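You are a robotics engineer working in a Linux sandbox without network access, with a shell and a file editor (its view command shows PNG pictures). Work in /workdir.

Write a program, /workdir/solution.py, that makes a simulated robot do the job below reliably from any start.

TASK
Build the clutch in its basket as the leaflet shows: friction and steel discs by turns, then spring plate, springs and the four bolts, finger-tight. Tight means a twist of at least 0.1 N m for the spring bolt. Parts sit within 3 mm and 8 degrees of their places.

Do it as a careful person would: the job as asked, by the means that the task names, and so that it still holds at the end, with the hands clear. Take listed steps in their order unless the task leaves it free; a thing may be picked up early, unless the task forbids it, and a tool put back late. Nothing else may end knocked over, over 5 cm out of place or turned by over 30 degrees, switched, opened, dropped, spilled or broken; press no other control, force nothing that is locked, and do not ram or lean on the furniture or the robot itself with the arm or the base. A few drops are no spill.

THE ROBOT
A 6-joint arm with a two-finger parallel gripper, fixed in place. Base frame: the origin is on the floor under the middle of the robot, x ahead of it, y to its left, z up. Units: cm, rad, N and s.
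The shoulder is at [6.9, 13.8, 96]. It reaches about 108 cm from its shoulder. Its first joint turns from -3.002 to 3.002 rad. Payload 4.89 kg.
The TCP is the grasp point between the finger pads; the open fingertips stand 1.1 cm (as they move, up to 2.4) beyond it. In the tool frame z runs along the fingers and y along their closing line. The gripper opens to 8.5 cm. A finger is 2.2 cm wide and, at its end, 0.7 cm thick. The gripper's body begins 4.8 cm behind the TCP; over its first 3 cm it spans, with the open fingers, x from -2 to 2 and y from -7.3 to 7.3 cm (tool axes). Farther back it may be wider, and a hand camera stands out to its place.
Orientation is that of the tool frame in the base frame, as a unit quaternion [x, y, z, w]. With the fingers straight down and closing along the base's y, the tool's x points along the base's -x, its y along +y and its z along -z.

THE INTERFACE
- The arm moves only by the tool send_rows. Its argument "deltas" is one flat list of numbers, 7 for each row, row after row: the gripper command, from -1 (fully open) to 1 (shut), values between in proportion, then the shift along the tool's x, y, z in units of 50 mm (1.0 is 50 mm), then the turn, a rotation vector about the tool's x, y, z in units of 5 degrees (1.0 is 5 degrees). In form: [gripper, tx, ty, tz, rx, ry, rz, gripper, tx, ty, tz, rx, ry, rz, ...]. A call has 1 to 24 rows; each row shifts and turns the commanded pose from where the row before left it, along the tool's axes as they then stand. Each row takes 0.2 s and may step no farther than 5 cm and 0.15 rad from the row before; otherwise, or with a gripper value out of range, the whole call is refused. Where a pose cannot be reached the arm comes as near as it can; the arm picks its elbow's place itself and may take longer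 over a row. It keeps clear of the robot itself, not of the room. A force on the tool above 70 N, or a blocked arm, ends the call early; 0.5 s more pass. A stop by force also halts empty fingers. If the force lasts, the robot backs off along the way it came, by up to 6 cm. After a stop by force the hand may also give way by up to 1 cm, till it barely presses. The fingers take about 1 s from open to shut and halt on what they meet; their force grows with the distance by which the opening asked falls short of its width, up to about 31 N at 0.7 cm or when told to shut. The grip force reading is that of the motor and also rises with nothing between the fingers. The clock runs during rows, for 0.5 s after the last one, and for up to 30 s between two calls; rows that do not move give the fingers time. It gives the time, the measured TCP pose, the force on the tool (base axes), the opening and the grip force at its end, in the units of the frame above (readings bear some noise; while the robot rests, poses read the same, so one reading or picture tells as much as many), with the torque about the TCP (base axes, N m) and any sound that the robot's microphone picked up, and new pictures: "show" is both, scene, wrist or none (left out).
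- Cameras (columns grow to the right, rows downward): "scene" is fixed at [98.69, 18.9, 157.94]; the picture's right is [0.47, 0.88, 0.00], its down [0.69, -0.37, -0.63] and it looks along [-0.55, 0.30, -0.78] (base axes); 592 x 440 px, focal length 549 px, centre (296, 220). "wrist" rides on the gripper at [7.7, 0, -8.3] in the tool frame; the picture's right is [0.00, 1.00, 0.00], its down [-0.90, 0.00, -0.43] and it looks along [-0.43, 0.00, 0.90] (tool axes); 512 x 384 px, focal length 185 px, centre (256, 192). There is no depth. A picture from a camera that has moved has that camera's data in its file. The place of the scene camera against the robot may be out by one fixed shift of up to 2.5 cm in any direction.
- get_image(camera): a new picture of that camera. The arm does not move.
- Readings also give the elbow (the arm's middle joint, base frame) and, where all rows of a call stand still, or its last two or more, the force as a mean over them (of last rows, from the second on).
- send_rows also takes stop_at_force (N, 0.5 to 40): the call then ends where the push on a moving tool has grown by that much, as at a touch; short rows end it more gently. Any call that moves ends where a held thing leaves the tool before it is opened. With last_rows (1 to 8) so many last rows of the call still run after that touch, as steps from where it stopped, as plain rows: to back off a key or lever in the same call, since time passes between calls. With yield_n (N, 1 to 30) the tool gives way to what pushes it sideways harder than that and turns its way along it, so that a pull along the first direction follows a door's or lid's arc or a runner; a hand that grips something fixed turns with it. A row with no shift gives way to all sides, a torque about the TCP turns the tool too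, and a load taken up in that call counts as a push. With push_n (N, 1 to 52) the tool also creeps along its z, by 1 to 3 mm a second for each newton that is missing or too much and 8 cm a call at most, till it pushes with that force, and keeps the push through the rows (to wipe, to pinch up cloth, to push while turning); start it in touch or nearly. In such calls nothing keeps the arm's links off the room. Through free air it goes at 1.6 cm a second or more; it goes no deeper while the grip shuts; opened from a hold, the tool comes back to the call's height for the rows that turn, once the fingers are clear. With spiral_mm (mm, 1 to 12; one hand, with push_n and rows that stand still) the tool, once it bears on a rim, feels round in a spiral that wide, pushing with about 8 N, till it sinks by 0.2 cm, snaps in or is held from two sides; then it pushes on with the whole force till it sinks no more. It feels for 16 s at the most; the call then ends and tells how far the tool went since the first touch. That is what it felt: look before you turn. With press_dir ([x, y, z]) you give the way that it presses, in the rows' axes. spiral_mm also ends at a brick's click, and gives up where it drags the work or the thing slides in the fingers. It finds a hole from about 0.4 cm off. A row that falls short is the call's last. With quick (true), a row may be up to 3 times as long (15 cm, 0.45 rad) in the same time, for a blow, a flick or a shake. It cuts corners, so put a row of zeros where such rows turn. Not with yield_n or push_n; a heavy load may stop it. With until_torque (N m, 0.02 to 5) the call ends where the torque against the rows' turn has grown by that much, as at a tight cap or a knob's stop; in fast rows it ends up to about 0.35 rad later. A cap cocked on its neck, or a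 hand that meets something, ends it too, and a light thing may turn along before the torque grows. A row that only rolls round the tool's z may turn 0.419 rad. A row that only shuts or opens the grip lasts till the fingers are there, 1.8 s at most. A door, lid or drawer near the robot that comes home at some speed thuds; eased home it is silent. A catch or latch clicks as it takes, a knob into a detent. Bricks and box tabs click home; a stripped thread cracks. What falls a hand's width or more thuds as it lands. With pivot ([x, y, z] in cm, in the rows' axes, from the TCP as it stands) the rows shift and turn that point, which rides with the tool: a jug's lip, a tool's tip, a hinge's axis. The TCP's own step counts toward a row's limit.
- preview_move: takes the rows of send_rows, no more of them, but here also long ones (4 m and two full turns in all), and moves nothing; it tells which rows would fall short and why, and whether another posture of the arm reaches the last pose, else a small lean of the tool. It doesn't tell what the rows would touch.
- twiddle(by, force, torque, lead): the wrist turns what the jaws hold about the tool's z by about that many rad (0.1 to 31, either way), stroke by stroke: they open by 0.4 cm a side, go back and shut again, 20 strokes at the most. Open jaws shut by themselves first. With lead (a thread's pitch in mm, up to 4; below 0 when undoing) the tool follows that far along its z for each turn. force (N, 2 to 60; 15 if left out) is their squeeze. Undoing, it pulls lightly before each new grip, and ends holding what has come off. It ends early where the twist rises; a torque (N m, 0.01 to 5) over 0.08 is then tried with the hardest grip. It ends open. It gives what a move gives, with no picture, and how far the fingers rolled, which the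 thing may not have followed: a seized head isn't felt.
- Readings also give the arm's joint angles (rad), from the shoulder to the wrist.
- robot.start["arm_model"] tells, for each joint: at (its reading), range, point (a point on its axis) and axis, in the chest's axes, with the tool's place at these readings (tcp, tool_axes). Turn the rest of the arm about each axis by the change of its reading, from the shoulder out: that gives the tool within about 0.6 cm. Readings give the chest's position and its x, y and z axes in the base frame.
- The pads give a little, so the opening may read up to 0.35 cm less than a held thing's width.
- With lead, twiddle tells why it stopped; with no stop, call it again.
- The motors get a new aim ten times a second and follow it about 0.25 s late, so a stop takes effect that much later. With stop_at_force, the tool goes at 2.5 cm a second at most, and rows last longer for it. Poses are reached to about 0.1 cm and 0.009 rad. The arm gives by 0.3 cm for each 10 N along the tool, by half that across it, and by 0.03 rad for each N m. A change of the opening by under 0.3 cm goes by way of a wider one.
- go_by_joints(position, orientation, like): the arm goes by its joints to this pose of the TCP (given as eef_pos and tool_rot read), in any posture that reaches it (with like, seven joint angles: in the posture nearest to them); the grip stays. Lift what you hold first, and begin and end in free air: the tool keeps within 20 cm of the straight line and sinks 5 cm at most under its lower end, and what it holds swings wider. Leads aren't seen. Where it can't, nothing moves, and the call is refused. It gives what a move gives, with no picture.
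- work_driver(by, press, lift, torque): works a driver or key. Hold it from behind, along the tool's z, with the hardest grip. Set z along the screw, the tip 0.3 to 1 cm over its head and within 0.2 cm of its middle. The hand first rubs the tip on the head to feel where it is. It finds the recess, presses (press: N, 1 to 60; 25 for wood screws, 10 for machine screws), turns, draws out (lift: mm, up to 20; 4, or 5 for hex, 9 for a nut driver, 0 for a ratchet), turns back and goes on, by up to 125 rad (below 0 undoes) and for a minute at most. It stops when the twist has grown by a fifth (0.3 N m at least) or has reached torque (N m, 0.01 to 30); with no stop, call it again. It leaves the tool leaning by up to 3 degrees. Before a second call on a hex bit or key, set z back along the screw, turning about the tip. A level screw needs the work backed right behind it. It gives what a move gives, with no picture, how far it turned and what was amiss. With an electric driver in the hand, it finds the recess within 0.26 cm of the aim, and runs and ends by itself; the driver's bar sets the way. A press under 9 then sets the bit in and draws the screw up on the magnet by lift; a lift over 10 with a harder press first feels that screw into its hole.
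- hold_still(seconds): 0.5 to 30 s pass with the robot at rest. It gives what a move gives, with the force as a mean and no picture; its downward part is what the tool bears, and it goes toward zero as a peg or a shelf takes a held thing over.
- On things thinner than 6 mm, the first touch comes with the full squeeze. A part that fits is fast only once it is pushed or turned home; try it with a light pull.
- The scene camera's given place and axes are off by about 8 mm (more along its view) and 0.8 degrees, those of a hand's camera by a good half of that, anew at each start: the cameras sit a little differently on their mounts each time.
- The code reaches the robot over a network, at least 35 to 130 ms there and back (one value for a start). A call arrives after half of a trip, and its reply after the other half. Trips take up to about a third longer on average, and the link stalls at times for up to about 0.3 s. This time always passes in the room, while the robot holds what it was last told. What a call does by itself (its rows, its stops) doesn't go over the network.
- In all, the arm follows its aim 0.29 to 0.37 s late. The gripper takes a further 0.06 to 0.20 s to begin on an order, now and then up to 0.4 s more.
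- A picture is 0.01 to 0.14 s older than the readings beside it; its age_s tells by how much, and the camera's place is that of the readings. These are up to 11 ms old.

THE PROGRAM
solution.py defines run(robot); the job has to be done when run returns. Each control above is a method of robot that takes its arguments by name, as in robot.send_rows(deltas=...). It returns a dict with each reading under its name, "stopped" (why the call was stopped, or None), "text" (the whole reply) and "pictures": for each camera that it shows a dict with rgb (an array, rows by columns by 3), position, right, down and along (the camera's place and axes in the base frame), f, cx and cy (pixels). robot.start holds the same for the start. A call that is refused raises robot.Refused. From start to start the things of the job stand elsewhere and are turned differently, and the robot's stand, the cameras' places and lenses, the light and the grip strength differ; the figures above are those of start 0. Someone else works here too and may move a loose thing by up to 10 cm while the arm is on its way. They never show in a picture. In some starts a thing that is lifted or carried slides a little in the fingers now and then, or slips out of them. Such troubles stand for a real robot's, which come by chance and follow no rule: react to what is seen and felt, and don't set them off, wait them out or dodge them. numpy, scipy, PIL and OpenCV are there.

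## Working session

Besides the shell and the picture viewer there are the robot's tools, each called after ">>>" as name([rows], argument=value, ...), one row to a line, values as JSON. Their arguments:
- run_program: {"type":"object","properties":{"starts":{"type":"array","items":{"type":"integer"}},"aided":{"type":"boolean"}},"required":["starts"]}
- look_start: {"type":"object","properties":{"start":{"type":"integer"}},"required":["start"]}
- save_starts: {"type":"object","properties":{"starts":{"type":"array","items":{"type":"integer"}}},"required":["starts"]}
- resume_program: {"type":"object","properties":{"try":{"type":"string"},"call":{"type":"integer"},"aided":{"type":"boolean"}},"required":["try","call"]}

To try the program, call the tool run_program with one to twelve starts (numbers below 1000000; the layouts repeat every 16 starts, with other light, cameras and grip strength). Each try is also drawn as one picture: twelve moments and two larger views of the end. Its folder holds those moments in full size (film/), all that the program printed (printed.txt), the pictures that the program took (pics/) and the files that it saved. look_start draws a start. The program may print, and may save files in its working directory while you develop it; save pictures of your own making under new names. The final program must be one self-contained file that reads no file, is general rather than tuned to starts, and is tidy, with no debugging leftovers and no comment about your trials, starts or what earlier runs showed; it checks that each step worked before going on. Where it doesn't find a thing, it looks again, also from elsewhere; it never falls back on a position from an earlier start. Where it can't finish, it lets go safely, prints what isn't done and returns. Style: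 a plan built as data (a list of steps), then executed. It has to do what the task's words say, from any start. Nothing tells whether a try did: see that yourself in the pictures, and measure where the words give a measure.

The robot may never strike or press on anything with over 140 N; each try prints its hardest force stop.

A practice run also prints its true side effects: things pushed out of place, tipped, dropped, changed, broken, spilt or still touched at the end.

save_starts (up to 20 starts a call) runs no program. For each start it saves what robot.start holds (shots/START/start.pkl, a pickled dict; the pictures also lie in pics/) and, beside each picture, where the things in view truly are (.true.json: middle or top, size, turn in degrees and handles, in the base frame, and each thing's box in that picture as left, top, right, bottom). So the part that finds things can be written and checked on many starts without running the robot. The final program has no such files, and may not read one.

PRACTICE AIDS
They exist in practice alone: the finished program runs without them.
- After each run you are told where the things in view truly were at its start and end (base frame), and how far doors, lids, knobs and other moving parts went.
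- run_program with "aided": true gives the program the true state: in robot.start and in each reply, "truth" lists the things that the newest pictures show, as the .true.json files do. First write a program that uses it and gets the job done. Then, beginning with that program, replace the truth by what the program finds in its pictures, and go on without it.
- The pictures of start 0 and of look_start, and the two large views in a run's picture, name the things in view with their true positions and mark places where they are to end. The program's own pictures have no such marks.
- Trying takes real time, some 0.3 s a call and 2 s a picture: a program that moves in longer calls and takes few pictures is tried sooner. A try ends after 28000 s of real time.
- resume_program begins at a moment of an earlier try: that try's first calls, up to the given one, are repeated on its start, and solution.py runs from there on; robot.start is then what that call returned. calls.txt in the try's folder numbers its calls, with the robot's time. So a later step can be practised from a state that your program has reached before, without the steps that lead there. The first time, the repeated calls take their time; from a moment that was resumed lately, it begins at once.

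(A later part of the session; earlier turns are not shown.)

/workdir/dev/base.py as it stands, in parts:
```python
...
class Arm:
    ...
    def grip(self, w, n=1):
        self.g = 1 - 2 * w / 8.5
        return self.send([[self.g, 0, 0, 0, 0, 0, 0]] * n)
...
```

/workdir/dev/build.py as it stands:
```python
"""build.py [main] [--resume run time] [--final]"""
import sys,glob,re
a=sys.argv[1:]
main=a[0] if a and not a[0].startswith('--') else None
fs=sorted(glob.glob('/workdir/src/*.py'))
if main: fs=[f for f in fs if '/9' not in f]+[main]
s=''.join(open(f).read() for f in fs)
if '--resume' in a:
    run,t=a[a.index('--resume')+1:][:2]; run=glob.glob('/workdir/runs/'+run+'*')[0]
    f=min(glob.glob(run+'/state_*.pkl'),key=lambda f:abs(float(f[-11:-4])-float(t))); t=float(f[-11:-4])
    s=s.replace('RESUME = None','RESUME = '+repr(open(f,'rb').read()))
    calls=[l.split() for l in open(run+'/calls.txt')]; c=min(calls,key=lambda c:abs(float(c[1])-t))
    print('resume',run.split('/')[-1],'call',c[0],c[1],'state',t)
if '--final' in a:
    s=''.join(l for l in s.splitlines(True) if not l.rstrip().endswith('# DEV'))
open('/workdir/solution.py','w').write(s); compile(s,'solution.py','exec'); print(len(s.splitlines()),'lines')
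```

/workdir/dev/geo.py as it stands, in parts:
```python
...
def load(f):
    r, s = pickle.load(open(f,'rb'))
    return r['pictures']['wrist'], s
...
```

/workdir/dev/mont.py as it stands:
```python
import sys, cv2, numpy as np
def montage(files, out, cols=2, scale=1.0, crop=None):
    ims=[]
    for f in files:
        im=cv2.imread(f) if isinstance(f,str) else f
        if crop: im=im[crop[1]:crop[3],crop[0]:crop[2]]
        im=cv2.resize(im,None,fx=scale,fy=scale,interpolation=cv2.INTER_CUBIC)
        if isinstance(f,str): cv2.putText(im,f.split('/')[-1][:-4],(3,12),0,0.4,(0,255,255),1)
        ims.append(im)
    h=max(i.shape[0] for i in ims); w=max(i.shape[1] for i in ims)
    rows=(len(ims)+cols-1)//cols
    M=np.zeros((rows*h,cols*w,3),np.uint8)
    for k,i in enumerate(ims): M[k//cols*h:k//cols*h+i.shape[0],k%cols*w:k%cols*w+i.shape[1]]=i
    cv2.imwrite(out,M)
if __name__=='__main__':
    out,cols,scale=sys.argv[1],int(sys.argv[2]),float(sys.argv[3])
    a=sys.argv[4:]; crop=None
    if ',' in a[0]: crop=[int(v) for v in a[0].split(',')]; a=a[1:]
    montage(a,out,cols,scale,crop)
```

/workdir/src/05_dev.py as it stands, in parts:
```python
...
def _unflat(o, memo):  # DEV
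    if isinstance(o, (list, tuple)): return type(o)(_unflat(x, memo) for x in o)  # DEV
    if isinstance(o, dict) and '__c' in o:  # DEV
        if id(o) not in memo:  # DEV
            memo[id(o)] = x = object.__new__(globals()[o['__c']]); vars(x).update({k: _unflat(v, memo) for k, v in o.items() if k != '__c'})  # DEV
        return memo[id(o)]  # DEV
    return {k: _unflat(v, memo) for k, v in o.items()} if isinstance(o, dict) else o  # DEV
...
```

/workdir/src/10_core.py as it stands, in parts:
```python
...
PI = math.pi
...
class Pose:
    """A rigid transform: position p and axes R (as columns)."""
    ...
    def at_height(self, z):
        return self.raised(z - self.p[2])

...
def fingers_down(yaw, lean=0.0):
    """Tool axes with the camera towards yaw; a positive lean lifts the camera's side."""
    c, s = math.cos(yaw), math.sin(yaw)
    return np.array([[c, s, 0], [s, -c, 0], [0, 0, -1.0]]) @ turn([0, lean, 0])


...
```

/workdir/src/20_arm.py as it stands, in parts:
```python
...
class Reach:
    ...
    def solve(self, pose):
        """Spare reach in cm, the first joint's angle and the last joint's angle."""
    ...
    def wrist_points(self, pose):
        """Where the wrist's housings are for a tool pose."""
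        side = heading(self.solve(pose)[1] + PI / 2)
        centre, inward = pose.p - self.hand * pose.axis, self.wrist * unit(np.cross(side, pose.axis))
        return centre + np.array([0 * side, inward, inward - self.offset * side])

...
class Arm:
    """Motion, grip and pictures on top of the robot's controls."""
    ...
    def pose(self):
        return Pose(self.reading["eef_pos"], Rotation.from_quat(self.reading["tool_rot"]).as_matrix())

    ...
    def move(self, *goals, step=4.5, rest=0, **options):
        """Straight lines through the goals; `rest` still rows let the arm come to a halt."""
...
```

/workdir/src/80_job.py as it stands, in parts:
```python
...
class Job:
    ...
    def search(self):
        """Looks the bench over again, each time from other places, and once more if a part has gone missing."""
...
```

View /workdir/runs/038_start98/film.png

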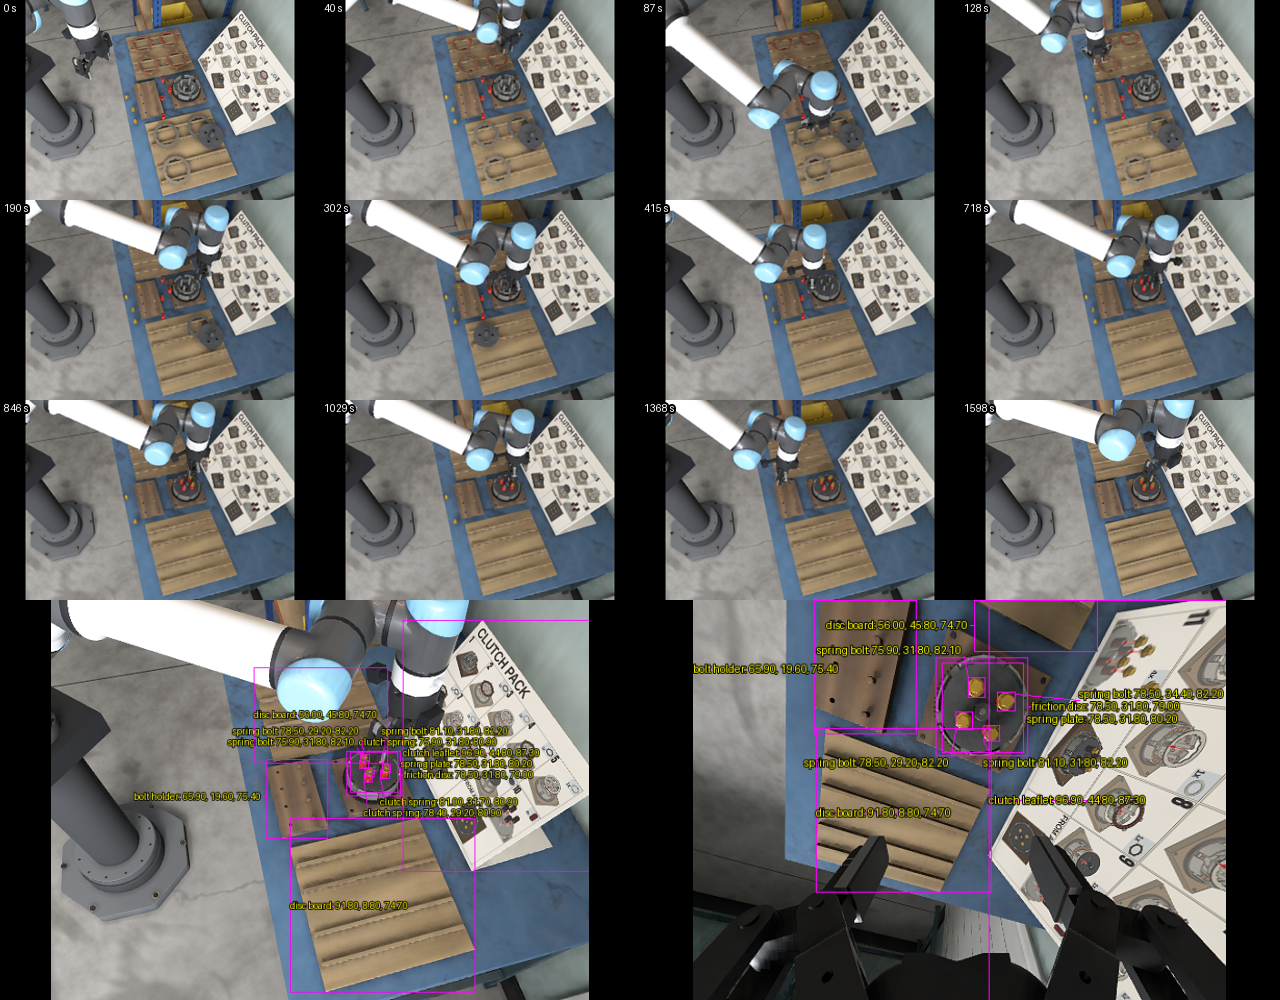

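```bash
cd /workdir && awk '$1=="send" && $2>1215 && $2<1356 || ($1=="##" && p) {print} {if ($1=="send") p=($2>1215 && $2<1356)}' runs/038_start102/trace.txt | cut -c1-210; grep -l "arm was blocked" runs/*/trace.txt; grep -n "^picture" runs/038_start102/trace.txt | awk '$3>1195 && $3<1345'
```

```text
send 1215.6 [15.95 46.54 86.65] [15.91, 46.62, 86.89] [0.1, -0.3, 0.1] 2.13 2.18  
send 1219.9 [12.87 48.44 82.44] [12.72, 48.49, 82.39] [-0.5, -0.1, 0.3] 2.13 2.18  
##   free 71.1 -0.13 0.83
##   refit bolt [-0.   -0.02 -0.01] tilt 60 60.2 share 0.83 1.0
## plan 1219.9 bolt [-15.3 -23.1   0.8] basket 5.9 w 1.33 lean 60 0 tilt 0 []
send 1226.2 [16.41 51.11 87.65] [16.36, 51.15, 87.86] [-0.2, 0.0, 0.4] 2.9299999999999997 2.98  
send 1231.7 [20.28 54.04 87.65] [20.22, 54.15, 87.81] [0.0, 0.6, 0.4] 2.9299999999999997 2.98  
send 1233.2 [20.28 54.04 81.1 ] [20.09, 54.2, 81.21] [-0.8, -0.7, 0.4] 2.9299999999999997 2.98  
send 1234.4 [20.22 54.09 81.13] [20.26, 54.04, 81.13] [0.0, 0.2, -0.1] 2.9299999999999997 2.98  
send 1237.6 [20.22 54.09 76.17] [20.33, 54.07, 76.26] [0.3, 0.0, 0.3] 2.9299999999999997 2.98  
send 1238.8 [20.18 54.06 76.09] [20.42, 54.0, 76.15] [1.0, -0.4, 0.7] 2.9299999999999997 2.98  
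send 1240.3 [20.18 54.06 76.09] [20.42, 54.01, 76.17] [-0.1, -0.6, 1.5] 0.0 1.19  
##   took [ 0.14 -0.03  0.03] 1.19
send 1241.6 [20.18 54.06 78.09] [20.38, 54.01, 78.1] [0.2, 0.2, -0.2] 0.0 1.19  
send 1247.2 [37.94 74.04 87.9 ] [37.99, 73.96, 87.85] [0.3, -1.0, -0.1] 0.0 1.19  
send 1248.7 [39.71 76.04 87.88] [39.73, 76.0, 87.96] [0.6, 0.3, -0.9] 0.0 1.19  
##   in hand [0. 0. 0.] [0. 0. 0.] 0.22 1.19
send 1250.3 [39.71 76.04 86.38] [39.83, 75.98, 86.3] [-0.8, -0.1, 0.7] 0.0 1.19  
send 1251.4 [39.63 76.07 86.43] [39.76, 76.06, 86.4] [-0.5, -1.3, 0.1] 0.0 1.19  
send 1252.8 [39.63 76.07 85.38] [39.82, 76.01, 86.14] [-0.2, 0.6, 1.1] 0.0 1.19 stopped in row 4: the force on the tool changed by as much as was asked; the commanded pose now lies on the row's line, as far alo
##   lowered 0.59 [-0.2, 0.6, 1.1]
send 1254.2 [39.82 76.01 86.14] [39.82, 76.03, 86.12] [0.1, -0.2, 5.2] 0.0 1.19  
##   press {} []
##   lowered 0.57 [0.1, -0.2, 5.2]
send 1264.3 [39.82 76.03 86.12] [39.92, 75.42, 85.15] [-0.2, 0.4, 1.6] 0.0 1.19 stopped in row 3: it sank and bears again, or is held from two sides; the commanded pose is now the measured one 
##   press {'spiral_mm': 3} ['the tool went since the first touch: [0.1, -0.62, -0.96]']
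##   lowered -0.4 [-0.2, 0.4, 1.6]
##   twiddle 1284.9 [39.45, 75.49, 84.88] 3.316 2 the grip shut on nothing None
## trouble: the fingers have lost the bolt's head
send 1286.2 [39.45 75.49 84.88] [39.45, 75.49, 84.88] [-0.3, 0.2, -0.2] 2.0 1.98  
send 1287.6 [39.45 75.49 86.88] [39.45, 75.45, 86.95] [-0.4, 0.3, -0.3] 2.0 1.98  
send 1288.5 [39.45 75.49 87.24] [39.45, 75.46, 87.33] [1.4, -0.2, 0.0] 2.0 1.98  
send 1290.1 [40.8  81.97 86.94] [40.68, 81.96, 86.89] [0.4, -0.3, 0.6] 2.0 1.98  
##   looks 0.0 97
send 1293.0 [70.2  67.94 87.94] [69.99, 67.79, 87.93] [-1.1, 0.3, 0.3] 8.5 8.48  
send 1296.3 [54.7  80.22 87.94] [54.86, 80.22, 87.84] [0.0, 0.0, -1.0] 8.5 8.48  
send 1300.1 [53.65 61.04 87.94] [53.95, 61.25, 87.94] [-0.2, -0.1, 0.8] 8.5 8.48  
send 1302.5 [40.12 74.61 87.94] [40.12, 74.43, 87.75] [0.4, 0.4, -0.1] 8.5 8.48  
send 1305.8 [31.09 83.1  87.94] [30.94, 83.04, 88.22] [0.3, 0.5, 0.4] 8.5 8.48  
send 1308.0 [23.2  62.81 87.94] [23.55, 62.71, 87.82] [-0.2, 0.2, 0.3] 8.5 8.48  
send 1312.7 [32.97 79.9  87.94] [32.65, 80.08, 87.77] [-0.2, 0.1, 0.4] 8.5 8.48  
send 1317.1 [11.31 83.8  87.94] [11.3, 83.73, 88.09] [-1.0, -0.2, -1.0] 8.5 8.48  
send 1319.7 [ 5.58 70.36 87.94] [5.75, 70.39, 88.08] [-0.1, 0.3, 0.2] 8.5 8.48  
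## search 1319.7 {'friction': 0, 'steel': 0, 'plate': 0, 'spring': 0, 'bolt': 1} [('bolt', array([-0.2, -4.3,  6.7]), 110)]
## plan 1319.7 bolt [-0.2 -4.3  6.7] rest 24.3 w 1.9 lean 15 51 tilt 54 []
send 1325.1 [32.42 83.17 86.94] [32.61, 83.05, 87.08] [0.1, -0.8, -0.1] 2.5999999999999996 2.55  
send 1327.5 [47.43 75.15 84.44] [47.26, 75.03, 84.06] [0.3, 0.6, 0.3] 2.5999999999999996 2.55  
send 1330.0 [37.66 72.7  85.18] [37.78, 72.62, 85.6] [0.1, 0.6, 0.5] 2.5999999999999996 2.55  
##   free 108.8 0.05 0.74
##   refit bolt [-0.01 -0.01  0.01] tilt 110 110.0 share 0.74 0.89
## plan 1330.0 bolt [-0.3 -4.3  6.7] rest 23.9 w 1.9 lean 15 51 tilt 54 []
send 1332.9 [37.65 72.69 85.19] [37.63, 72.78, 85.19] [-0.1, 0.0, -0.3] 2.5999999999999996 2.55  
send 1334.8 [37.65 72.69 82.61] [37.64, 72.9, 82.68] [0.0, -0.6, 0.2] 2.5999999999999996 2.55  
send 1336.0 [37.67 72.54 82.57] [37.62, 72.75, 82.6] [0.8, 0.6, 0.1] 2.5999999999999996 2.55  
send 1337.5 [37.67 72.54 82.57] [37.62, 72.75, 82.6] [0.2, -0.9, -0.1] 0.0 1.9  
##   took [-0.03  0.06 -0.01] 1.9
send 1338.8 [37.67 72.54 84.57] [37.73, 72.73, 84.69] [0.8, -0.3, 0.1] 0.0 1.9  
send 1344.4 [17.89 76.69 87.32] [17.77, 76.54, 87.19] [0.0, 0.1, 0.3] 0.0 1.9  
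send 1345.8 [16.99 76.87 80.82] [16.96, 76.8, 86.35] [0.0, 0.0, -0.5] 0.0 1.9 stopped in row 4: the arm was blocked; the commanded pose is now the measured one 
## trouble: the arm was stopped: stopped in row 4: the arm was blocked; the commanded pose is now the measured one
send 1347.0 [16.99 76.87 81.22] [17.17, 76.88, 81.28] [-0.6, -0.6, 0.3] 0.0 1.9  
send 1350.2 [16.99 76.87 76.72] [17.03, 77.02, 77.33] [1.3, -0.5, 0.8] 0.0 1.9 stopped in row 12: the force on the tool changed by as much as was asked; the commanded pose now lies on the row's line, as far alo
send 1351.4 [17.03 77.02 77.33] [17.02, 77.07, 77.33] [-0.3, -0.5, 0.6] 2.5999999999999996 2.63  
send 1352.7 [17.03 77.02 79.33] [17.01, 76.89, 79.19] [-0.9, 0.0, -0.1] 2.5999999999999996 2.63  
send 1353.7 [17.03 77.02 87.24] [17.04, 76.93, 79.84] [-0.6, 1.1, -0.4] 2.5999999999999996 2.63 stopped in row 2: the arm was blocked; the commanded pose is now the measured one 
runs/038_start102/trace.txt
768:picture 90 1202.4
773:picture 91 1207.0
775:picture 92 1210.0
778:picture 93 1219.9
796:picture 94 1248.7
815:picture 95 1290.1
819:picture 96 1293.0
821:picture 97 1296.3
824:picture 98 1300.1
827:picture 99 1302.5
830:picture 100 1305.8
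833:picture 101 1308.0
836:picture 102 1312.7
838:picture 103 1317.1
840:picture 104 1319.7
846:picture 105 1325.1
849:picture 106 1327.5
852:picture 107 1330.0
```

```bash
cd /workdir && cat src/40_small.py src/50_scene.py
```

```text
# ---------------------------------------------------------------- springs and bolts, by their coloured silhouettes

# Solids of revolution about each part's z axis: (inner radius, outer radius, bottom, top).
SHAPES = {
    "friction": [(DISC_BORE, 5.6, -0.3, 0.0)],
    "steel": [(TOOTH_RADIUS, DISC_RADIUS, -0.2, 0.0)],
    "plate": [(0.0, DISC_RADIUS, -0.5, 0.0), (0.0, 1.1, 0.0, 1.6)],
    "spring": [(0.0, 0.825, -1.25, 1.25)],
    "bolt": [(0.0, 0.25, -1.2, 0.0), (0.0, 0.95, 0.0, 0.2), (0.0, 0.67, 0.2, 1.1)],
}
RIM = heading(np.arange(20) * PI / 10)


def tint(view, kind):
    """Above zero where the picture has the colour of springs or of bolts."""
    rgb = cv2.GaussianBlur(view.rgb, (0, 0), 0.5) + 6.0
    red, yellow = chroma(rgb)
    if kind == "spring":
        core, excess = red - yellow - 0.42, rgb @ np.float32([1, -2, 1])
        fringe = np.minimum((excess - 0.4 * cv2.dilate(excess, np.ones((5, 5)))) / 100, core + 0.35)
        glare = np.minimum.reduce([red - 0.13, red - 2.2 * yellow - 0.02, (rgb[..., 0] - 185) / 200])
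        return np.max([core] + [np.where(cv2.dilate(core, np.ones((size, size))) > 0.1, more, core)
                                for more, size in ((fringe, 5), (glare, 15))], 0)
    core = cv2.morphologyEx((yellow - red > 0.3).astype(np.uint8), cv2.MORPH_OPEN, np.ones((2, 2), np.uint8))
    apart = cv2.distanceTransform(1 - core, cv2.DIST_L2, 3)
    behind = ((apart > 3) & (view.free > 0)).astype(np.float32) + 1e-4

    def over_background(image):
        return image - cv2.GaussianBlur(image * behind, (0, 0), 2.5) / cv2.GaussianBlur(behind, (0, 0), 2.5)

    grey = rgb.mean(2)
    glint = np.minimum(over_background(grey) - 60, grey - 170) / 150
    fringe = np.maximum(over_background(yellow - np.maximum(red - 0.3, 0)) - 0.28, glint)
    return np.where(core > 0, np.maximum(fringe, 0.1), np.minimum(fringe, 0.2 * (3.5 - apart)))


def rims(kind):
    return [np.vstack([outer * RIM + z * UP for z in heights]) for _, outer, *heights in SHAPES[kind]]


def hulls(view, pieces, pose):
    """The convex outline of each piece in the picture."""
    corners = [view.project(pose(piece)) for piece in pieces]
    return [c[cv2.convexHull(c.astype(np.float32), returnPoints=False)[:, 0]] for c in corners]


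def beyond(outlines, pixels):
    """How many pixels outside the outlines each pixel lies; below zero inside."""
    distances = []
    for corners in outlines:
        normals = unit(np.roll(corners, -1, 0) - corners)[:, ::-1] * [1, -1]
        distances.append((pixels @ normals.T - np.sum(normals * corners, 1)).max(1))
    return np.min(distances, 0)


def silhouette(view, kind, pose, margin=0):
    mask = np.zeros(view.free.shape, np.uint8)
    for corners in hulls(view, rims(kind), pose):
        cv2.fillConvexPoly(mask, np.rint(np.clip(corners, -2000, 2000) * 16).astype(np.int32), 1, shift=4)
    return cv2.dilate(mask, np.ones((2 * margin + 1,) * 2, np.uint8)) > 0


class Blots:
    """The patches of one part's colour in a picture, with their outer borders."""

    def __init__(self, view, kind, hidden=None):
        self.view, self.kind, self.hidden = view, kind, hidden
        self.free = view.free.copy()
        fine = cv2.resize(tint(view, kind), None, fx=3, fy=3, interpolation=cv2.INTER_LINEAR) > 0
        fine = cv2.morphologyEx(fine.astype(np.uint8), cv2.MORPH_CLOSE, np.ones((7, 7), np.uint8))
        borders = [b for b in cv2.findContours(fine, cv2.RETR_EXTERNAL, cv2.CHAIN_APPROX_NONE)[0]
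                   if cv2.contourArea(b) > 60]
        self.mask = cv2.drawContours(np.zeros_like(fine), borders, -1, 1, -1)[1::3, 1::3] * self.free
        self.borders = np.vstack([np.full((1, 2), -9.0)] + [(b[::4, 0] - 1) / 3 for b in borders])

    def scale(self, point):
        return self.view.f / max((point - self.view.pose.p) @ self.view.pose.axis, 1.0)

    def strike(self, pose, sought=None):
        """Takes a part that is accounted for out of the picture, except where the sought part is in front of it."""
        covered = silhouette(self.view, self.kind, pose, 2)
        if sought and self.scale(sought.p) > self.scale(pose.p):
            covered &= ~(silhouette(self.view, self.kind, sought, 2) & ~silhouette(self.view, self.kind, pose))
        self.mask[covered], self.free[covered] = 0, 0

    def border_near(self, pose, reach):
        pixels = self.borders[self.view.sample(self.free, self.borders[None], cv2.INTER_NEAREST)[0] > 0]
        pixels = pixels[beyond(hulls(self.view, rims(self.kind), pose), pixels) < reach * self.scale(pose.p)]
        if self.hidden and len(pixels):
            rays, eye = self.view.rays(pixels), self.view.pose.p
            pixels = pixels[~self.hidden(self.view, eye + rays * (rays @ (pose.p - eye) - 0.3)[:, None])]
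        return pixels

    def middles(self):
        depth = cv2.distanceTransform(self.mask, cv2.DIST_L2, 3)
        depth = cv2.GaussianBlur(depth, (0, 0), 1.0)
        return np.argwhere((depth > 1.5) & (depth >= cv2.dilate(depth, np.ones((7, 7)))))[:, ::-1].astype(float)

    def overlap(self, pose):
        """Areas in square cm: the part's silhouette in view, its coloured share, and colour just outside it."""
        inside, around = (silhouette(self.view, self.kind, pose, m) & (self.free > 0) for m in (0, 3))
        counts = [inside.sum(), self.mask[inside].sum(), self.mask[around & ~inside].sum()]
        return np.array(counts, float) / self.scale(pose.p) ** 2


def fit_blots(blots, pose, spread=(1, 1, 1, 1, 1, 1e-5), reaches=(0.7, 0.3), axes=None):
    """Refines a spring's or bolt's pose; `spread` is its doubt along and about the axes. Also rates the fit."""
    spread, prior, pieces = np.array(spread, float), pose, rims(blots[0].kind)
    axes = np.kron(np.eye(2), pose.R if axes is None else axes)
    so_far = np.zeros(6)
    for reach in reaches:
        seen = [(b.view, b.border_near(pose, reach), b.scale(pose.p)) for b in blots]
        seen = [entry for entry in seen if len(entry[1]) >= 6]
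        if not seen:
            return pose, 0.0

        def residuals(x):
            trial = prior.nudged(axes @ ((so_far + x) * spread))
            misses = [beyond(hulls(view, pieces, trial), pixels) for view, pixels, _ in seen]
            return np.concatenate(misses + [np.tile(0.15 * (so_far + x), 16)])

        x = solve(residuals, 6, 3.0 * reach, 12)
        closeness = np.exp(-0.5 * residuals(x)[:-96] ** 2).mean()
        so_far = so_far + x
        pose = prior.nudged(axes @ (so_far * spread))
    whole, coloured, spilt = sum(b.overlap(pose) for b in blots)
    return pose, closeness * coloured / (whole + spilt + 1e-6)


def along_axis(point, axis):
    return Pose(point, turn(swing(UP, unit(axis))))


def fit_afresh(blots, point):
    """The best fit near a point, whichever way the part lies."""
    kind = blots[0].kind
    ring = heading(np.arange(6) * PI / 6) if kind == "spring" else heading(np.arange(8) * PI / 4) - 0.35 * UP
    axes = [UP, *ring] + [-UP] * (kind == "bolt")
    nearest = sorted(blots, key=lambda b: -b.overlap(Pose(point))[1] * b.scale(point))[:3]
    trials = [fit_blots(nearest, along_axis(point, axis), reaches=(0.8,)) for axis in axes]
    best = sorted(trials, key=lambda trial: -trial[1])[:2]
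    pose, rating = max((fit_blots(blots, pose) for pose, _ in best), key=lambda trial: trial[1])
    return along_axis(pose.p, -pose.axis if kind == "spring" and pose.axis[2] < 0 else pose.axis), rating


def find_small(views, kind, heights, allowed, known=(), hidden=None):
    """Every spring or bolt that two or more views agree on, as (pose, rating)."""
    blots, found = [Blots(view, kind, hidden) for view in views], []
    for pose in known:
        for b in blots:
            b.strike(pose)
    tried = []
    for _ in range(8):
        rays = [b.view.on_plane(b.middles(), z) for b in blots for z in heights]
        points = np.vstack(rays)
        points = points[allowed(points)]
        for point in tried:
            points = points[np.linalg.norm(points - point, axis=1) > 1.2]
        if not len(points):
            break
        votes = 0.0
        for b in blots:
            pixels = b.view.project(points)[None]
            colour = b.view.sample(cv2.GaussianBlur(b.mask.astype(np.float32), (0, 0), 2.0), pixels)[0]
            votes = votes + (b.view.sample(b.free, pixels, cv2.INTER_NEAREST)[0] > 0) * (1.6 * colour - 0.6)
        if votes.max() < 1.15:
            break
        tried.append(points[votes.argmax()])
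        pose, rating = fit_afresh(blots, tried[-1])
        if rating > 0.3 and heights[0] - 0.6 < pose.p[2] < heights[-1] + 0.6 and allowed(pose.p):
            found.append((pose, rating))
            for b in blots:
                b.strike(pose)
    return found


# ---------------------------------------------------------------- what stands on the bench

class Solid:
    """A ring (inner and outer radius) or a box (half sizes) between two heights in its own frame."""

    def __init__(self, pose, a, b, bottom, top, box=False):
        self.pose, self.a, self.b, self.bottom, self.top, self.box = pose, a, b, bottom, top, box

    def gaps(self, points):
        """How far each point lies outside; below zero inside."""
        x, y, z = np.moveaxis((points - self.pose.p) @ self.pose.R, -1, 0)
        sides = [np.maximum(self.bottom - z, z - self.top)]
        if self.box:
            sides += [np.abs(x) - self.a, np.abs(y) - self.b]
        else:
            radius = np.hypot(x, y)
            sides.append(np.maximum(self.a - radius, radius - self.b) if self.a else radius - self.b)
        sides = np.array(sides)
        return np.linalg.norm(np.maximum(sides, 0), axis=0) + np.minimum(sides.max(0), 0)


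class Part:
    def __init__(self, kind, pose):
        self.kind, self.pose = kind, pose

    def solids(self):
        return [Solid(self.pose, *shape) for shape in SHAPES[self.kind]]

    def points(self):
        """Points on its edges, in its own frame."""
        return np.vstack([radius * heading(repeated(int(8 + 8 * radius), [0])) + z * UP
                          for inner, outer, *heights in SHAPES[self.kind]
                          for radius in np.arange(outer, max(inner, 0.1), -1.1) for z in heights])

    def top(self):
        return self.pose(self.points())[:, 2].max()


class Scene:
    """The bench as last seen. Its frame stands under the basket's axis, with y away from the robot."""

    def __init__(self, basket, shoulder):
        self.frame = basket if basket.R[:, 1] @ (basket.p - shoulder) > 0 else basket.spun(PI)
        self.z = basket.p[2]
        self.boards, self.holders, self.loose, self.fitted = [], [], [], []
        self.misses = []  # tool poses at which a grip has failed

    def aligned(self, pose, period):
        """The pose, turned by whole periods to face as the scene's frame does."""
        return level(pose.p, self.frame.yaw + wrap(pose.yaw - self.frame.yaw, period))

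    def slots(self):
        return [board @ Pose([x, y, RAIL_TOP]) for board in self.boards
                for x in (-SLOT_OFFSET, SLOT_OFFSET) for y in (-SLOT_OFFSET, SLOT_OFFSET)]

    def holes(self):
        return [holder @ Pose([x, -2.6, HOLDER[3]]) for holder in self.holders for x in HOLDER_PLACES]

    def clearings(self):
        """Level spots for a small part, between rails that keep it from rolling away."""
        return [board @ Pose([x, y, BOARD[3]]) for board in self.boards
                for x in (-SLOT_OFFSET, 0, SLOT_OFFSET) for y in (-10, -5, 0, 5)]

    def loose_of(self, kind):
        return [part for part in self.loose if part.kind == kind]

    def missing(self, kind):
        return STOCK[kind] - sum(part.kind == kind for part in self.loose + self.fitted)

    def fitted_at(self, kind, post):
        return [part for part in self.fitted if part.kind == kind and norm((part.pose.p - post)[:2]) < 1]

    def strays(self):
        """Loose parts that lie in, on or against the basket."""
        return [part for part in self.loose
                if np.linalg.norm((part.pose(part.points()) - self.frame.p)[:, :2], axis=1).min() < 6.4]

    def span(self):
        """How far the work reaches to the left and to the right of the basket."""
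        ends = [self.frame.inv()(board.p)[0] + side * BOARD[0] for board in self.boards for side in (-1, 1)]
        return min(ends + [-40.0]), max(ends + [40.0])

    def contains(self, points):
        x, y, _ = self.frame.inv()(points).T
        left, right = self.span()
        return (x > left - 1) & (x < right + 8) & (y > -32) & (y < 14)

    def basket_solids(self):
        rings = [(0, 6.6, BASE_TOP, FLOOR), (5.35, 5.75, FLOOR, WALL_TOP), (3.27, 3.9, FLOOR, HUB_TOP),
                 (0, 0.9, FLOOR, 4.4)]
        return ([Solid(self.frame, 7.5, 7.5, 0, BASE_TOP, box=True)] + [Solid(self.frame, *ring) for ring in rings]
                + [Solid(self.frame @ Pose(post), 0, 0.5, FLOOR, POST_TOP) for post in POSTS])

    def fixtures(self):
        solids = [Solid(self.frame, 200, 200, -20, 0, box=True)] + self.basket_solids()
        for board in self.boards:
            solids.append(Solid(board, *BOARD, box=True))
            solids += [Solid(board @ Pose([x + dx, 0, 0]), 0.4, 14.05, 0, RAIL_TOP, box=True)
                       for x in (-SLOT_OFFSET, SLOT_OFFSET) for dx in (-RAIL_OFFSET, RAIL_OFFSET)]
        for holder in self.holders:
            solids.append(Solid(holder, *HOLDER, box=True))
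            solids += [Solid(holder @ Pose([x, 2.4, 0]), 0, 0.45, 0, 2.8) for x in HOLDER_PLACES]
        return solids + [solid for part in self.fitted for solid in part.solids()]

    def solids(self, skip=None):
        return self.fixtures() + [solid for part in self.loose if part is not skip for solid in part.solids()]

    def fence(self):
        """Walls that keep the hand over the work, clear of the leaflet behind it and of what stands beside it."""
        left, right = self.span()
        back = self.frame @ Pose([0, 13.0, 0], turn([-PI / 2 - 0.45, 0, 0]))
        return [Solid(back, 30, 32, 0, 8, box=True),
                Solid(self.frame @ Pose([left - 27, 10, 0]), 20, 40, -20, 100, box=True),
                Solid(self.frame @ Pose([right + 40, 10, 0]), 20, 40, -20, 100, box=True)]

    def hider(self, skip, near, radius=12.0):
        """A test of whether the things near a place hide points from a view."""
        solids = [solid for solid in self.solids(skip)[1:] if solid.gaps(near) < radius]

        def hidden(view, points):
            path = points + np.multiply.outer(np.arange(0.4, 7, 0.35), unit(view.pose.p - points))
            close = [solid for solid in solids if solid.gaps(path[::4]).min() < 1.0]
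            return np.any([np.zeros(len(points))] + [(solid.gaps(path) < 0.03).any(0) for solid in close], 0)

        return hidden


def crowding(points, radii, solids, wanted=0.6):
    """The least gap between spheres and solids, and a cost for the gaps that are narrower than wanted."""
    gaps = np.array([(solid.gaps(points) - radii).min() for solid in solids])
    costs = np.maximum(1 - gaps / wanted, 0) ** 2 + 5 * np.maximum(1 - 2 * gaps / wanted, 0) ** 2
    return gaps.min(), float(costs.sum())
```

```bash
cd /workdir && cat dev/lib.py | head -40; ls runs/038_start102/*.pkl | grep state | tail -8; ls runs/038_start102/film; python3 - <<'E'
import sys,pickle; sys.path.insert(0,'dev')
from lib import *
import glob
f=[f for f in sorted(glob.glob('runs/038_start102/state_*')) if float(f[-11:-4])>1350][0]
job=_unflat(pickle.load(open(f,'rb')),{}) if '_unflat' in globals() else None
if job is None:
    import solution as S
    job=S._unflat(pickle.load(open(f,'rb')),{})
t=job.move.goal.pose@job.move.grip.pose
print(f,t.p,t.R.round(4).tolist(),job.arm.reach.solve(t),job.arm.reach.wrist_points(t),job.arm.reach.shoulder)
E
```

```text
import sys, glob, pickle, json, time, os
sys.path.insert(0, 'dev')
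from mont import montage
def TRACE(*a): pass
def LOG(*a): print(*a)
def KEEP(*a): pass
def SAVE(*a): pass
exec(''.join(l for l in open('src/05_dev.py').read().split('def _flat')[1].join(['def _flat','']).split('def SAVE')[0]))
for _f in sorted(glob.glob('src/[1-8]*.py')): exec(compile(open(_f).read(), _f, 'exec'))
def loadv(f):
    d = pickle.load(open(f, 'rb'))
    v = View(d['picture'], Pose(*d['fix']), d['width']); v.tool = Pose(*d['tool']); v.truth = d['truth']; v.name = f; v.rgb = v.rgb * d.get('gains', 1); v.time = d['time']
    if 'hand_mask' in globals(): v.free = hand_mask(v)
    return v
def loadrun(r): return [loadv(f) for f in sorted(glob.glob(r + '/v*.pkl'))]
def bgr(im): return np.ascontiguousarray(np.clip(im, 0, 255).astype(np.uint8)[:, :, ::-1])
def truth(s): return json.load(open(f'shots/{s % 16}/pics/000_scene.true.json'))['things']
RUNS = {int(r.split('start')[1]): r for r in glob.glob('runs/00[78]_*')}
def survey(s):
    vs=loadrun(RUNS[s]); p,R,h,discs=pickle.load(open('dev/cals.pkl','rb'))[s]
    for v in vs: v.fix=Pose(p,R); v.free=hand_mask(v)
    return vs,h,[(k,Pose(p,R)) for k,p,R in discs]
def frame(discs):
    F=np.mean([p.p for k,p in discs if k=='friction'],0); S=np.mean([p.p for k,p in discs if k=='steel'],0)
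    C=(F+S)/2; u=unit((S-F)*[1,1,0]); n=np.cross(UP,u)
    if n@(C-[6,0,0])<0: n=-n
    return C,u,n
def draw(im,v,pts,col=(0,255,0),sc=1,off=(0,0)):
    for q in v.project(pts).reshape(-1,2):
        x,y=(q-off+0.5)*sc-0.5
        if -5<x<im.shape[1]+5 and -5<y<im.shape[0]+5: cv2.circle(im,(int(round(x*16)),int(round(y*16))),12,col,-1,cv2.LINE_AA,4)
def zoom(v,point,half=60,sc=4,pts=(),cols=((0,255,0),(0,0,255),(255,0,255),(255,255,0))):
    c=np.rint(v.project(point)).astype(int)
    im=cv2.copyMakeBorder(bgr(v.rgb),600,600,600,600,0); c=np.clip(c,-400,900)
    im=cv2.resize(im[c[1]-half+600:c[1]+half+600,c[0]-half+600:c[0]+half+600],None,fx=sc,fy=sc,interpolation=cv2.INTER_CUBIC)
    for p,col in zip(pts,cols): draw(im,v,p,col,sc,c-half)
    return im
def basket_of(s): return Pose(*pickle.load(open('dev/baskets.pkl','rb'))[s])
def survey2(s):
    vs,h,discs=survey(s); B=basket_of(s); g=grey_gains(vs,B)
runs/038_start102/state_01202.4.pkl
runs/038_start102/state_01264.3.pkl
runs/038_start102/state_01290.1.pkl
runs/038_start102/state_01356.8.pkl
runs/038_start102/state_01422.7.pkl
runs/038_start102/state_01469.4.pkl
runs/038_start102/state_01543.5.pkl
runs/038_start102/state_01578.2.pkl
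00_0s.png
01_42s.png
02_99s.png
03_139s.png
04_221s.png
05_305s.png
06_475s.png
07_759s.png
08_992s.png
09_1210s.png
10_1507s.png
11_1753s.png
runs/038_start102/state_01356.8.pkl [16.98422948 76.87293198 77.27219804] [[0.635, -0.0206, 0.7722], [-0.0131, -0.9998, -0.0159], [0.7724, 0.0, -0.6351]] (15.079490102170254, 1.496979077948805, -1.6544523328054976) [[-1.71136478 77.2582886  92.64914036]
 [-2.44700654 67.31067993 92.00402622]
 [10.91466085 66.32256301 92.00402622]] [ 6.01  0.   96.01]
```

```bash
cd /workdir && cat > dev/main_blk.py <<'E'


def run(robot):
    arm = Arm(robot)
    R = Rotation.from_matrix([[0.635, -0.0206, 0.7722], [-0.0131, -0.9998, -0.0159], [0.7724, 0.0, -0.6351]]).as_matrix()
    t = Pose([16.99, 76.87, 87.32], R)
    arm.opening = 1.9
    def say(s):
        r = arm.reading
        print(r['time'], r['eef_pos'], r['force'], r['joint angles'], r['elbow'], s, r.get('sound'))
    say(arm.move(Pose([38, 70, 104], fingers_down(-PI / 2)), Pose([38, 70, 92], fingers_down(-PI / 2)), t.at_height(92), t, rest=2, show='scene'))
    for step in (4.5, 2.5, 4.5):
        say(arm.move(t.at_height(80.82), step=step, rest=2, show='scene'))
        say(arm.move(t.at_height(79.33), step=1, rest=2))
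        say(arm.move(t.at_height(87.3), step=step))
        say(arm.move(t.at_height(87.3), step=1))
E
python3 dev/build.py dev/main_blk.py
```

```text
1938 lines
```

>>> run_program(starts=[102], aided=true)

```text
start 102: the program ran to its end; ended at 26 s after 14 calls; force stops 0; side effects: none; picture: runs/039_start102/film.png
truly, at the start (base frame, cm): friction disc middle [18.1, 64.7, 75.5], turned -1.0 degrees; toothed steel disc middle [57.6, 64.2, 75.5], turned 5.0 degrees; friction disc middle [3.7, 65.0, 75.5], turned 21.0 degrees; toothed steel disc middle [72.0, 63.6, 75.5], turned 19.0 degrees; friction disc middle [18.4, 79.1, 75.5], turned 43.0 degrees; toothed steel disc middle [58.2, 78.6, 75.5], turned 33.0 degrees; friction disc middle [4.0, 79.4, 75.5], turned 65.0 degrees; spring plate middle [68.7, 82.8, 76.3], turned 74.0 degrees; clutch spring middle [32.3, 66.4, 75.2], turned 110.0 degrees; clutch spring middle [35.7, 62.9, 77.1], turned 0.0 degrees; clutch spring middle [43.2, 67.9, 75.2], turned -57.0 degrees; clutch spring middle [44.9, 59.5, 77.1], turned -24.0 degrees; spring bolt middle [29.6, 54.0, 75.1], turned 119.0 degrees; spring bolt middle [35.7, 57.9, 75.8], turned 0.0 degrees; spring bolt middle [36.2, 52.2, 75.1], turned 166.0 degrees; spring bolt middle [47.9, 53.1, 75.1], turned 2.0 degrees
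truly, at the end (base frame, cm): friction disc middle [18.1, 64.7, 75.5], turned -1.0 degrees; toothed steel disc middle [57.6, 64.2, 75.5], turned 5.0 degrees; friction disc middle [3.7, 65.0, 75.5], turned 21.0 degrees; toothed steel disc middle [72.0, 63.6, 75.5], turned 19.0 degrees; friction disc middle [18.4, 79.1, 75.5], turned 43.0 degrees; toothed steel disc middle [58.2, 78.6, 75.5], turned 33.0 degrees; friction disc middle [4.0, 79.4, 75.5], turned 65.0 degrees; spring plate middle [68.7, 82.8, 76.3], turned 74.0 degrees; clutch spring middle [32.3, 66.4, 75.2], turned 110.0 degrees; clutch spring middle [35.7, 62.9, 77.1], turned 0.0 degrees; clutch spring middle [43.2, 67.9, 75.2], turned -57.0 degrees; clutch spring middle [44.9, 59.5, 77.1], turned -24.0 degrees; spring bolt middle [29.6, 54.0, 75.1], turned 119.0 degrees; spring bolt middle [35.7, 57.9, 75.8], turned 0.0 degrees; spring bolt middle [36.2, 52.2, 75.1], turned 166.0 degrees; spring bolt middle [47.9, 53.1, 75.1], turned 2.0 degrees
9.4 [17.02, 76.94, 87.41] [0.1, 0.4, 0.8] [1.496, 0.894, 0.0, 1.227, 2.185, 2.45, -1.653] [7.66, 32.91, 122.51] None None
10.7 [16.95, 76.91, 82.97] [-0.9, 0.1, -0.4] [1.497, 0.955, 0.0, 1.237, 2.257, 2.45, -1.651] [7.85, 34.49, 120.65] stopped in row 4: the arm was blocked; the commanded pose is now the measured one None
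12.6 [16.94, 76.77, 79.35] [0.1, 0.1, 0.1] [1.496, 1.005, 0.0, 1.241, 2.304, 2.447, -1.651] [8.19, 35.6, 118.58] None None
13.8 [17.09, 76.79, 87.22] [-0.9, 0.4, -0.1] [1.494, 0.892, 0.0, 1.23, 2.185, 2.445, -1.656] [7.86, 32.89, 122.27] None None
14.7 [17.08, 76.79, 87.2] [1.2, -0.1, -0.2] [1.494, 0.894, 0.0, 1.23, 2.183, 2.445, -1.655] [7.77, 33.34, 122.74] None None
16.4 [16.85, 76.88, 80.67] [0.9, -0.5, 0.3] [1.497, 0.988, 0.0, 1.236, 2.281, 2.447, -1.649] [7.9, 35.43, 119.5] None None
18.0 [16.88, 76.85, 79.13] [-0.6, -0.3, -0.7] [1.497, 1.011, 0.0, 1.237, 2.304, 2.447, -1.649] [7.69, 35.93, 118.56] None None
19.5 [16.91, 76.78, 87.2] [-0.1, -1.1, 0.9] [1.496, 0.892, 0.0, 1.23, 2.182, 2.445, -1.651] [7.88, 33.15, 122.98] None None
20.5 [16.91, 76.77, 87.16] [0.6, 0.0, 0.1] [1.496, 0.894, 0.0, 1.23, 2.182, 2.445, -1.651] [7.77, 33.28, 122.51] None None
22.0 [16.88, 76.85, 80.73] [0.3, -0.1, 0.1] [1.497, 0.986, 0.0, 1.239, 2.281, 2.447, -1.649] [7.95, 35.6, 119.46] None None
23.6 [16.91, 76.75, 79.38] [0.5, 1.0, 0.0] [1.496, 1.005, 0.0, 1.241, 2.304, 2.445, -1.651] [8.1, 35.89, 118.72] None None
24.7 [16.88, 77.0, 87.22] [0.2, 0.3, 0.7] [1.497, 0.897, 0.0, 1.22, 2.176, 2.445, -1.651] [8.09, 33.32, 122.86] None None
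25.6 [16.88, 77.0, 87.24] [-0.6, 0.0, 0.1] [1.497, 0.897, 0.0, 1.22, 2.175, 2.447, -1.649] [7.61, 33.23, 122.48] None None
```

View /workdir/runs/039_start102/film.png

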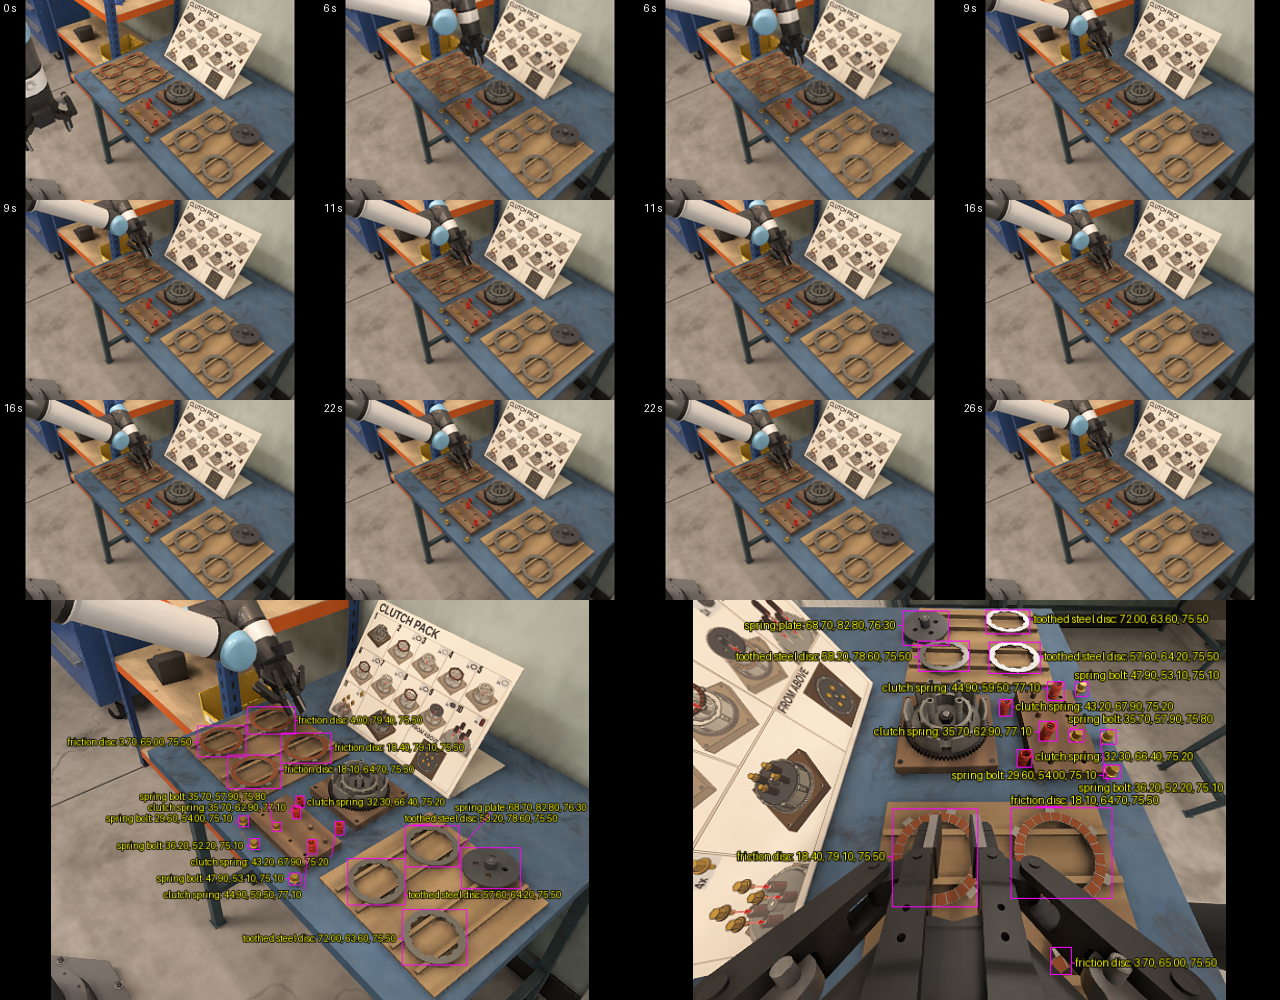

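```bash
cd /workdir && cat > dev/t_ins.py <<'E'
import glob,sys,re,ast,numpy as np
rows=[]
for f in sorted(sum((glob.glob('runs/'+p+'*/trace.txt') for p in sys.argv[1:]),[])):
    cur=None; last=None
    for l in open(f):
        w=l.split()
        if w and w[0]=='send': last=ast.literal_eval(re.findall(r'\[[^\]]*\]',l)[1])
        if l.startswith('## plan') and w[3]=='bolt' and 'basket' in l:
            cur=dict(run=f[5:-10],t=w[2],lean=re.search(r'lean (\d+)',l).group(1),z=re.search(r'([-\d.]+) *\]',l).group(1),low=[],sp=[],pos=[]); 
        if not cur: continue
        if l.startswith('##   took'): rows.append(cur)
        if l.startswith('##   in hand'): cur['dx']=float(l.split('[')[1].split()[0]); cur['share']=float(w[-2]); cur['w']=float(w[-1])
        if l.startswith('##   lowered'): cur['low'].append(float(w[2])); cur['pos'].append(last)
        if l.startswith('##   press') and 'touch' in l: cur['sp'].append(ast.literal_eval(re.findall(r'\[[-\d., ]*\]',l)[0]))
        if l.startswith('##   twiddle'): cur.setdefault('tw',ast.literal_eval(re.findall(r'\[[^\]]*\]',l)[0])); cur['ok']='nothing' not in l
        if l.startswith('## trouble'): cur['tr']=l[11:40].strip(); cur=None
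        elif l.startswith('##   tight'): cur=None
rows=[r for r in rows if r['low']]
print(len(rows),'direct',sum(not r['sp'] for r in rows))
sp=np.array([np.hypot(*r['sp'][0][:2]) for r in rows if r['sp']]); print('spiral',np.percentile(sp,[10,50,90,97]).round(2))
fl=np.array([r['low'][-1] for r in rows]); print('final',np.percentile(fl,[0,2,10,50,90,98,100]).round(2))
print('share',np.percentile([r['share'] for r in rows],[0,5,25,50,90]))
for r in rows:
    d=np.hypot(*(np.array(r['pos'][-1])-r['pos'][0])[:2])
    if 'tr' in r or d>0.3 or r['lean']!='0' or len(r['sp'])>1 or r['share']<0.3: print(r['run'],r['t'],'lean',r['lean'],'z',r['z'],'dx',r['dx'],'sh',r['share'],'w',r['w'],r['low'],r['sp'],round(d,2),r.get('tr',''))
E
python3 dev/t_ins.py 022 023 028 031 034 036 038
```

```text
191 direct 128
spiral [0.03 0.15 0.26 0.37]
final [-0.4  -0.2  -0.14 -0.03  0.01  0.09  0.23]
share [0.22  0.335 0.505 0.63  0.92 ]
022_start46 955.4 lean 0 z 1.2 dx -0.02 sh 0.39 w 1.21 [0.09, 0.09, 0.08, 0.08, 0.06] [[0.03, 0.02, -0.01], [-0.01, -0.03, -0.02]] 0.03 
023_start49 1215.1 lean 60 z 1.4 dx 0.18 sh 0.9 w 1.38 [0.55, 0.54, 0.07, 0.07, 0.07] [[-0.2, 0.05, -0.47], [0.01, 0.01, 0.0]] 0.18 
028_start52 1687.5 lean 0 z 1.2 dx 0.16 sh 0.74 w 1.19 [0.65, 0.63, 0.24, 0.24, 0.23] [[0.06, -0.09, -0.4], [-0.01, -0.03, -0.01]] 0.1 the bolt does not enter its
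028_start53 2162.3 lean 60 z 2.7 dx 0.07 sh 0.75 w 1.26 [0.38, -0.03] [] 0.12 
028_start60 2041.5 lean 60 z 1.4 dx -0.0 sh 0.33 w 1.82 [0.39, 0.18] [] 0.26 
028_start60 2099.1 lean 0 z 1.9 dx 0.0 sh 0.25 w 1.35 [0.46, 0.45, -0.14] [[0.2, 0.08, -0.61]] 0.23 
031_start65 1848.9 lean 60 z 1.4 dx -0.29 sh 0.51 w 1.37 [0.29, 0.12, -0.18] [[0.02, 0.01, 0.0]] 0.2 
034_start81 1021.0 lean 0 z 1.2 dx -0.24 sh 0.27 w 1.2 [0.44, 0.34, -0.13] [[-0.09, 0.03, -0.47]] 0.2 
034_start81 1459.2 lean 60 z 1.4 dx -0.0 sh 0.45 w 1.42 [0.58, 0.57, 0.09, 0.09, 0.09] [[-0.16, 0.03, -0.46], [0.01, 0.01, 0.0]] 0.17 
034_start82 981.3 lean 0 z 1.2 dx -0.12 sh 0.26 w 1.2 [0.48, 0.47, -0.15] [[-0.06, 0.2, -0.59]] 0.18 
034_start85 569.4 lean 0 z 1.9 dx 0.17 sh 0.33 w 1.21 [0.52, 0.5, -0.12] [[0.06, -0.41, -0.62]] 0.43 
036_start91 1216.3 lean 0 z 1.2 dx 0.1 sh 0.8 w 1.24 [0.48, 0.45, 0.1, 0.1, 0.09] [[-0.01, -0.03, -0.01], [0.0, 0.01, 0.0]] 0.14 
036_start92 565.6 lean 0 z 1.2 dx 0.12 sh 0.73 w 1.31 [-0.03] [] 0.0 the fingers have lost the bo
038_start102 1219.9 lean 60 z 0.8 dx 0.0 sh 0.22 w 1.19 [0.59, 0.57, -0.4] [[0.1, -0.62, -0.96]] 0.6 the fingers have lost the bo
038_start102 1554.0 lean 0 z 1.9 dx -0.05 sh 0.44 w 1.37 [0.53, 0.52, 0.05] [[0.3, 0.2, -0.47]] 0.34 
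038_start103 608.5 lean 0 z 1.9 dx -0.15 sh 0.62 w 1.35 [0.49, 0.49, 0.01] [[-0.11, 0.28, -0.48]] 0.32 
038_start98 800.0 lean 0 z 1.2 dx 0.02 sh 0.54 w 1.2 [0.7, 0.69, 0.22, 0.22, 0.2] [[-0.19, -0.25, -0.49], [0.02, 0.02, -0.01]] 0.22 the bolt does not enter its
```

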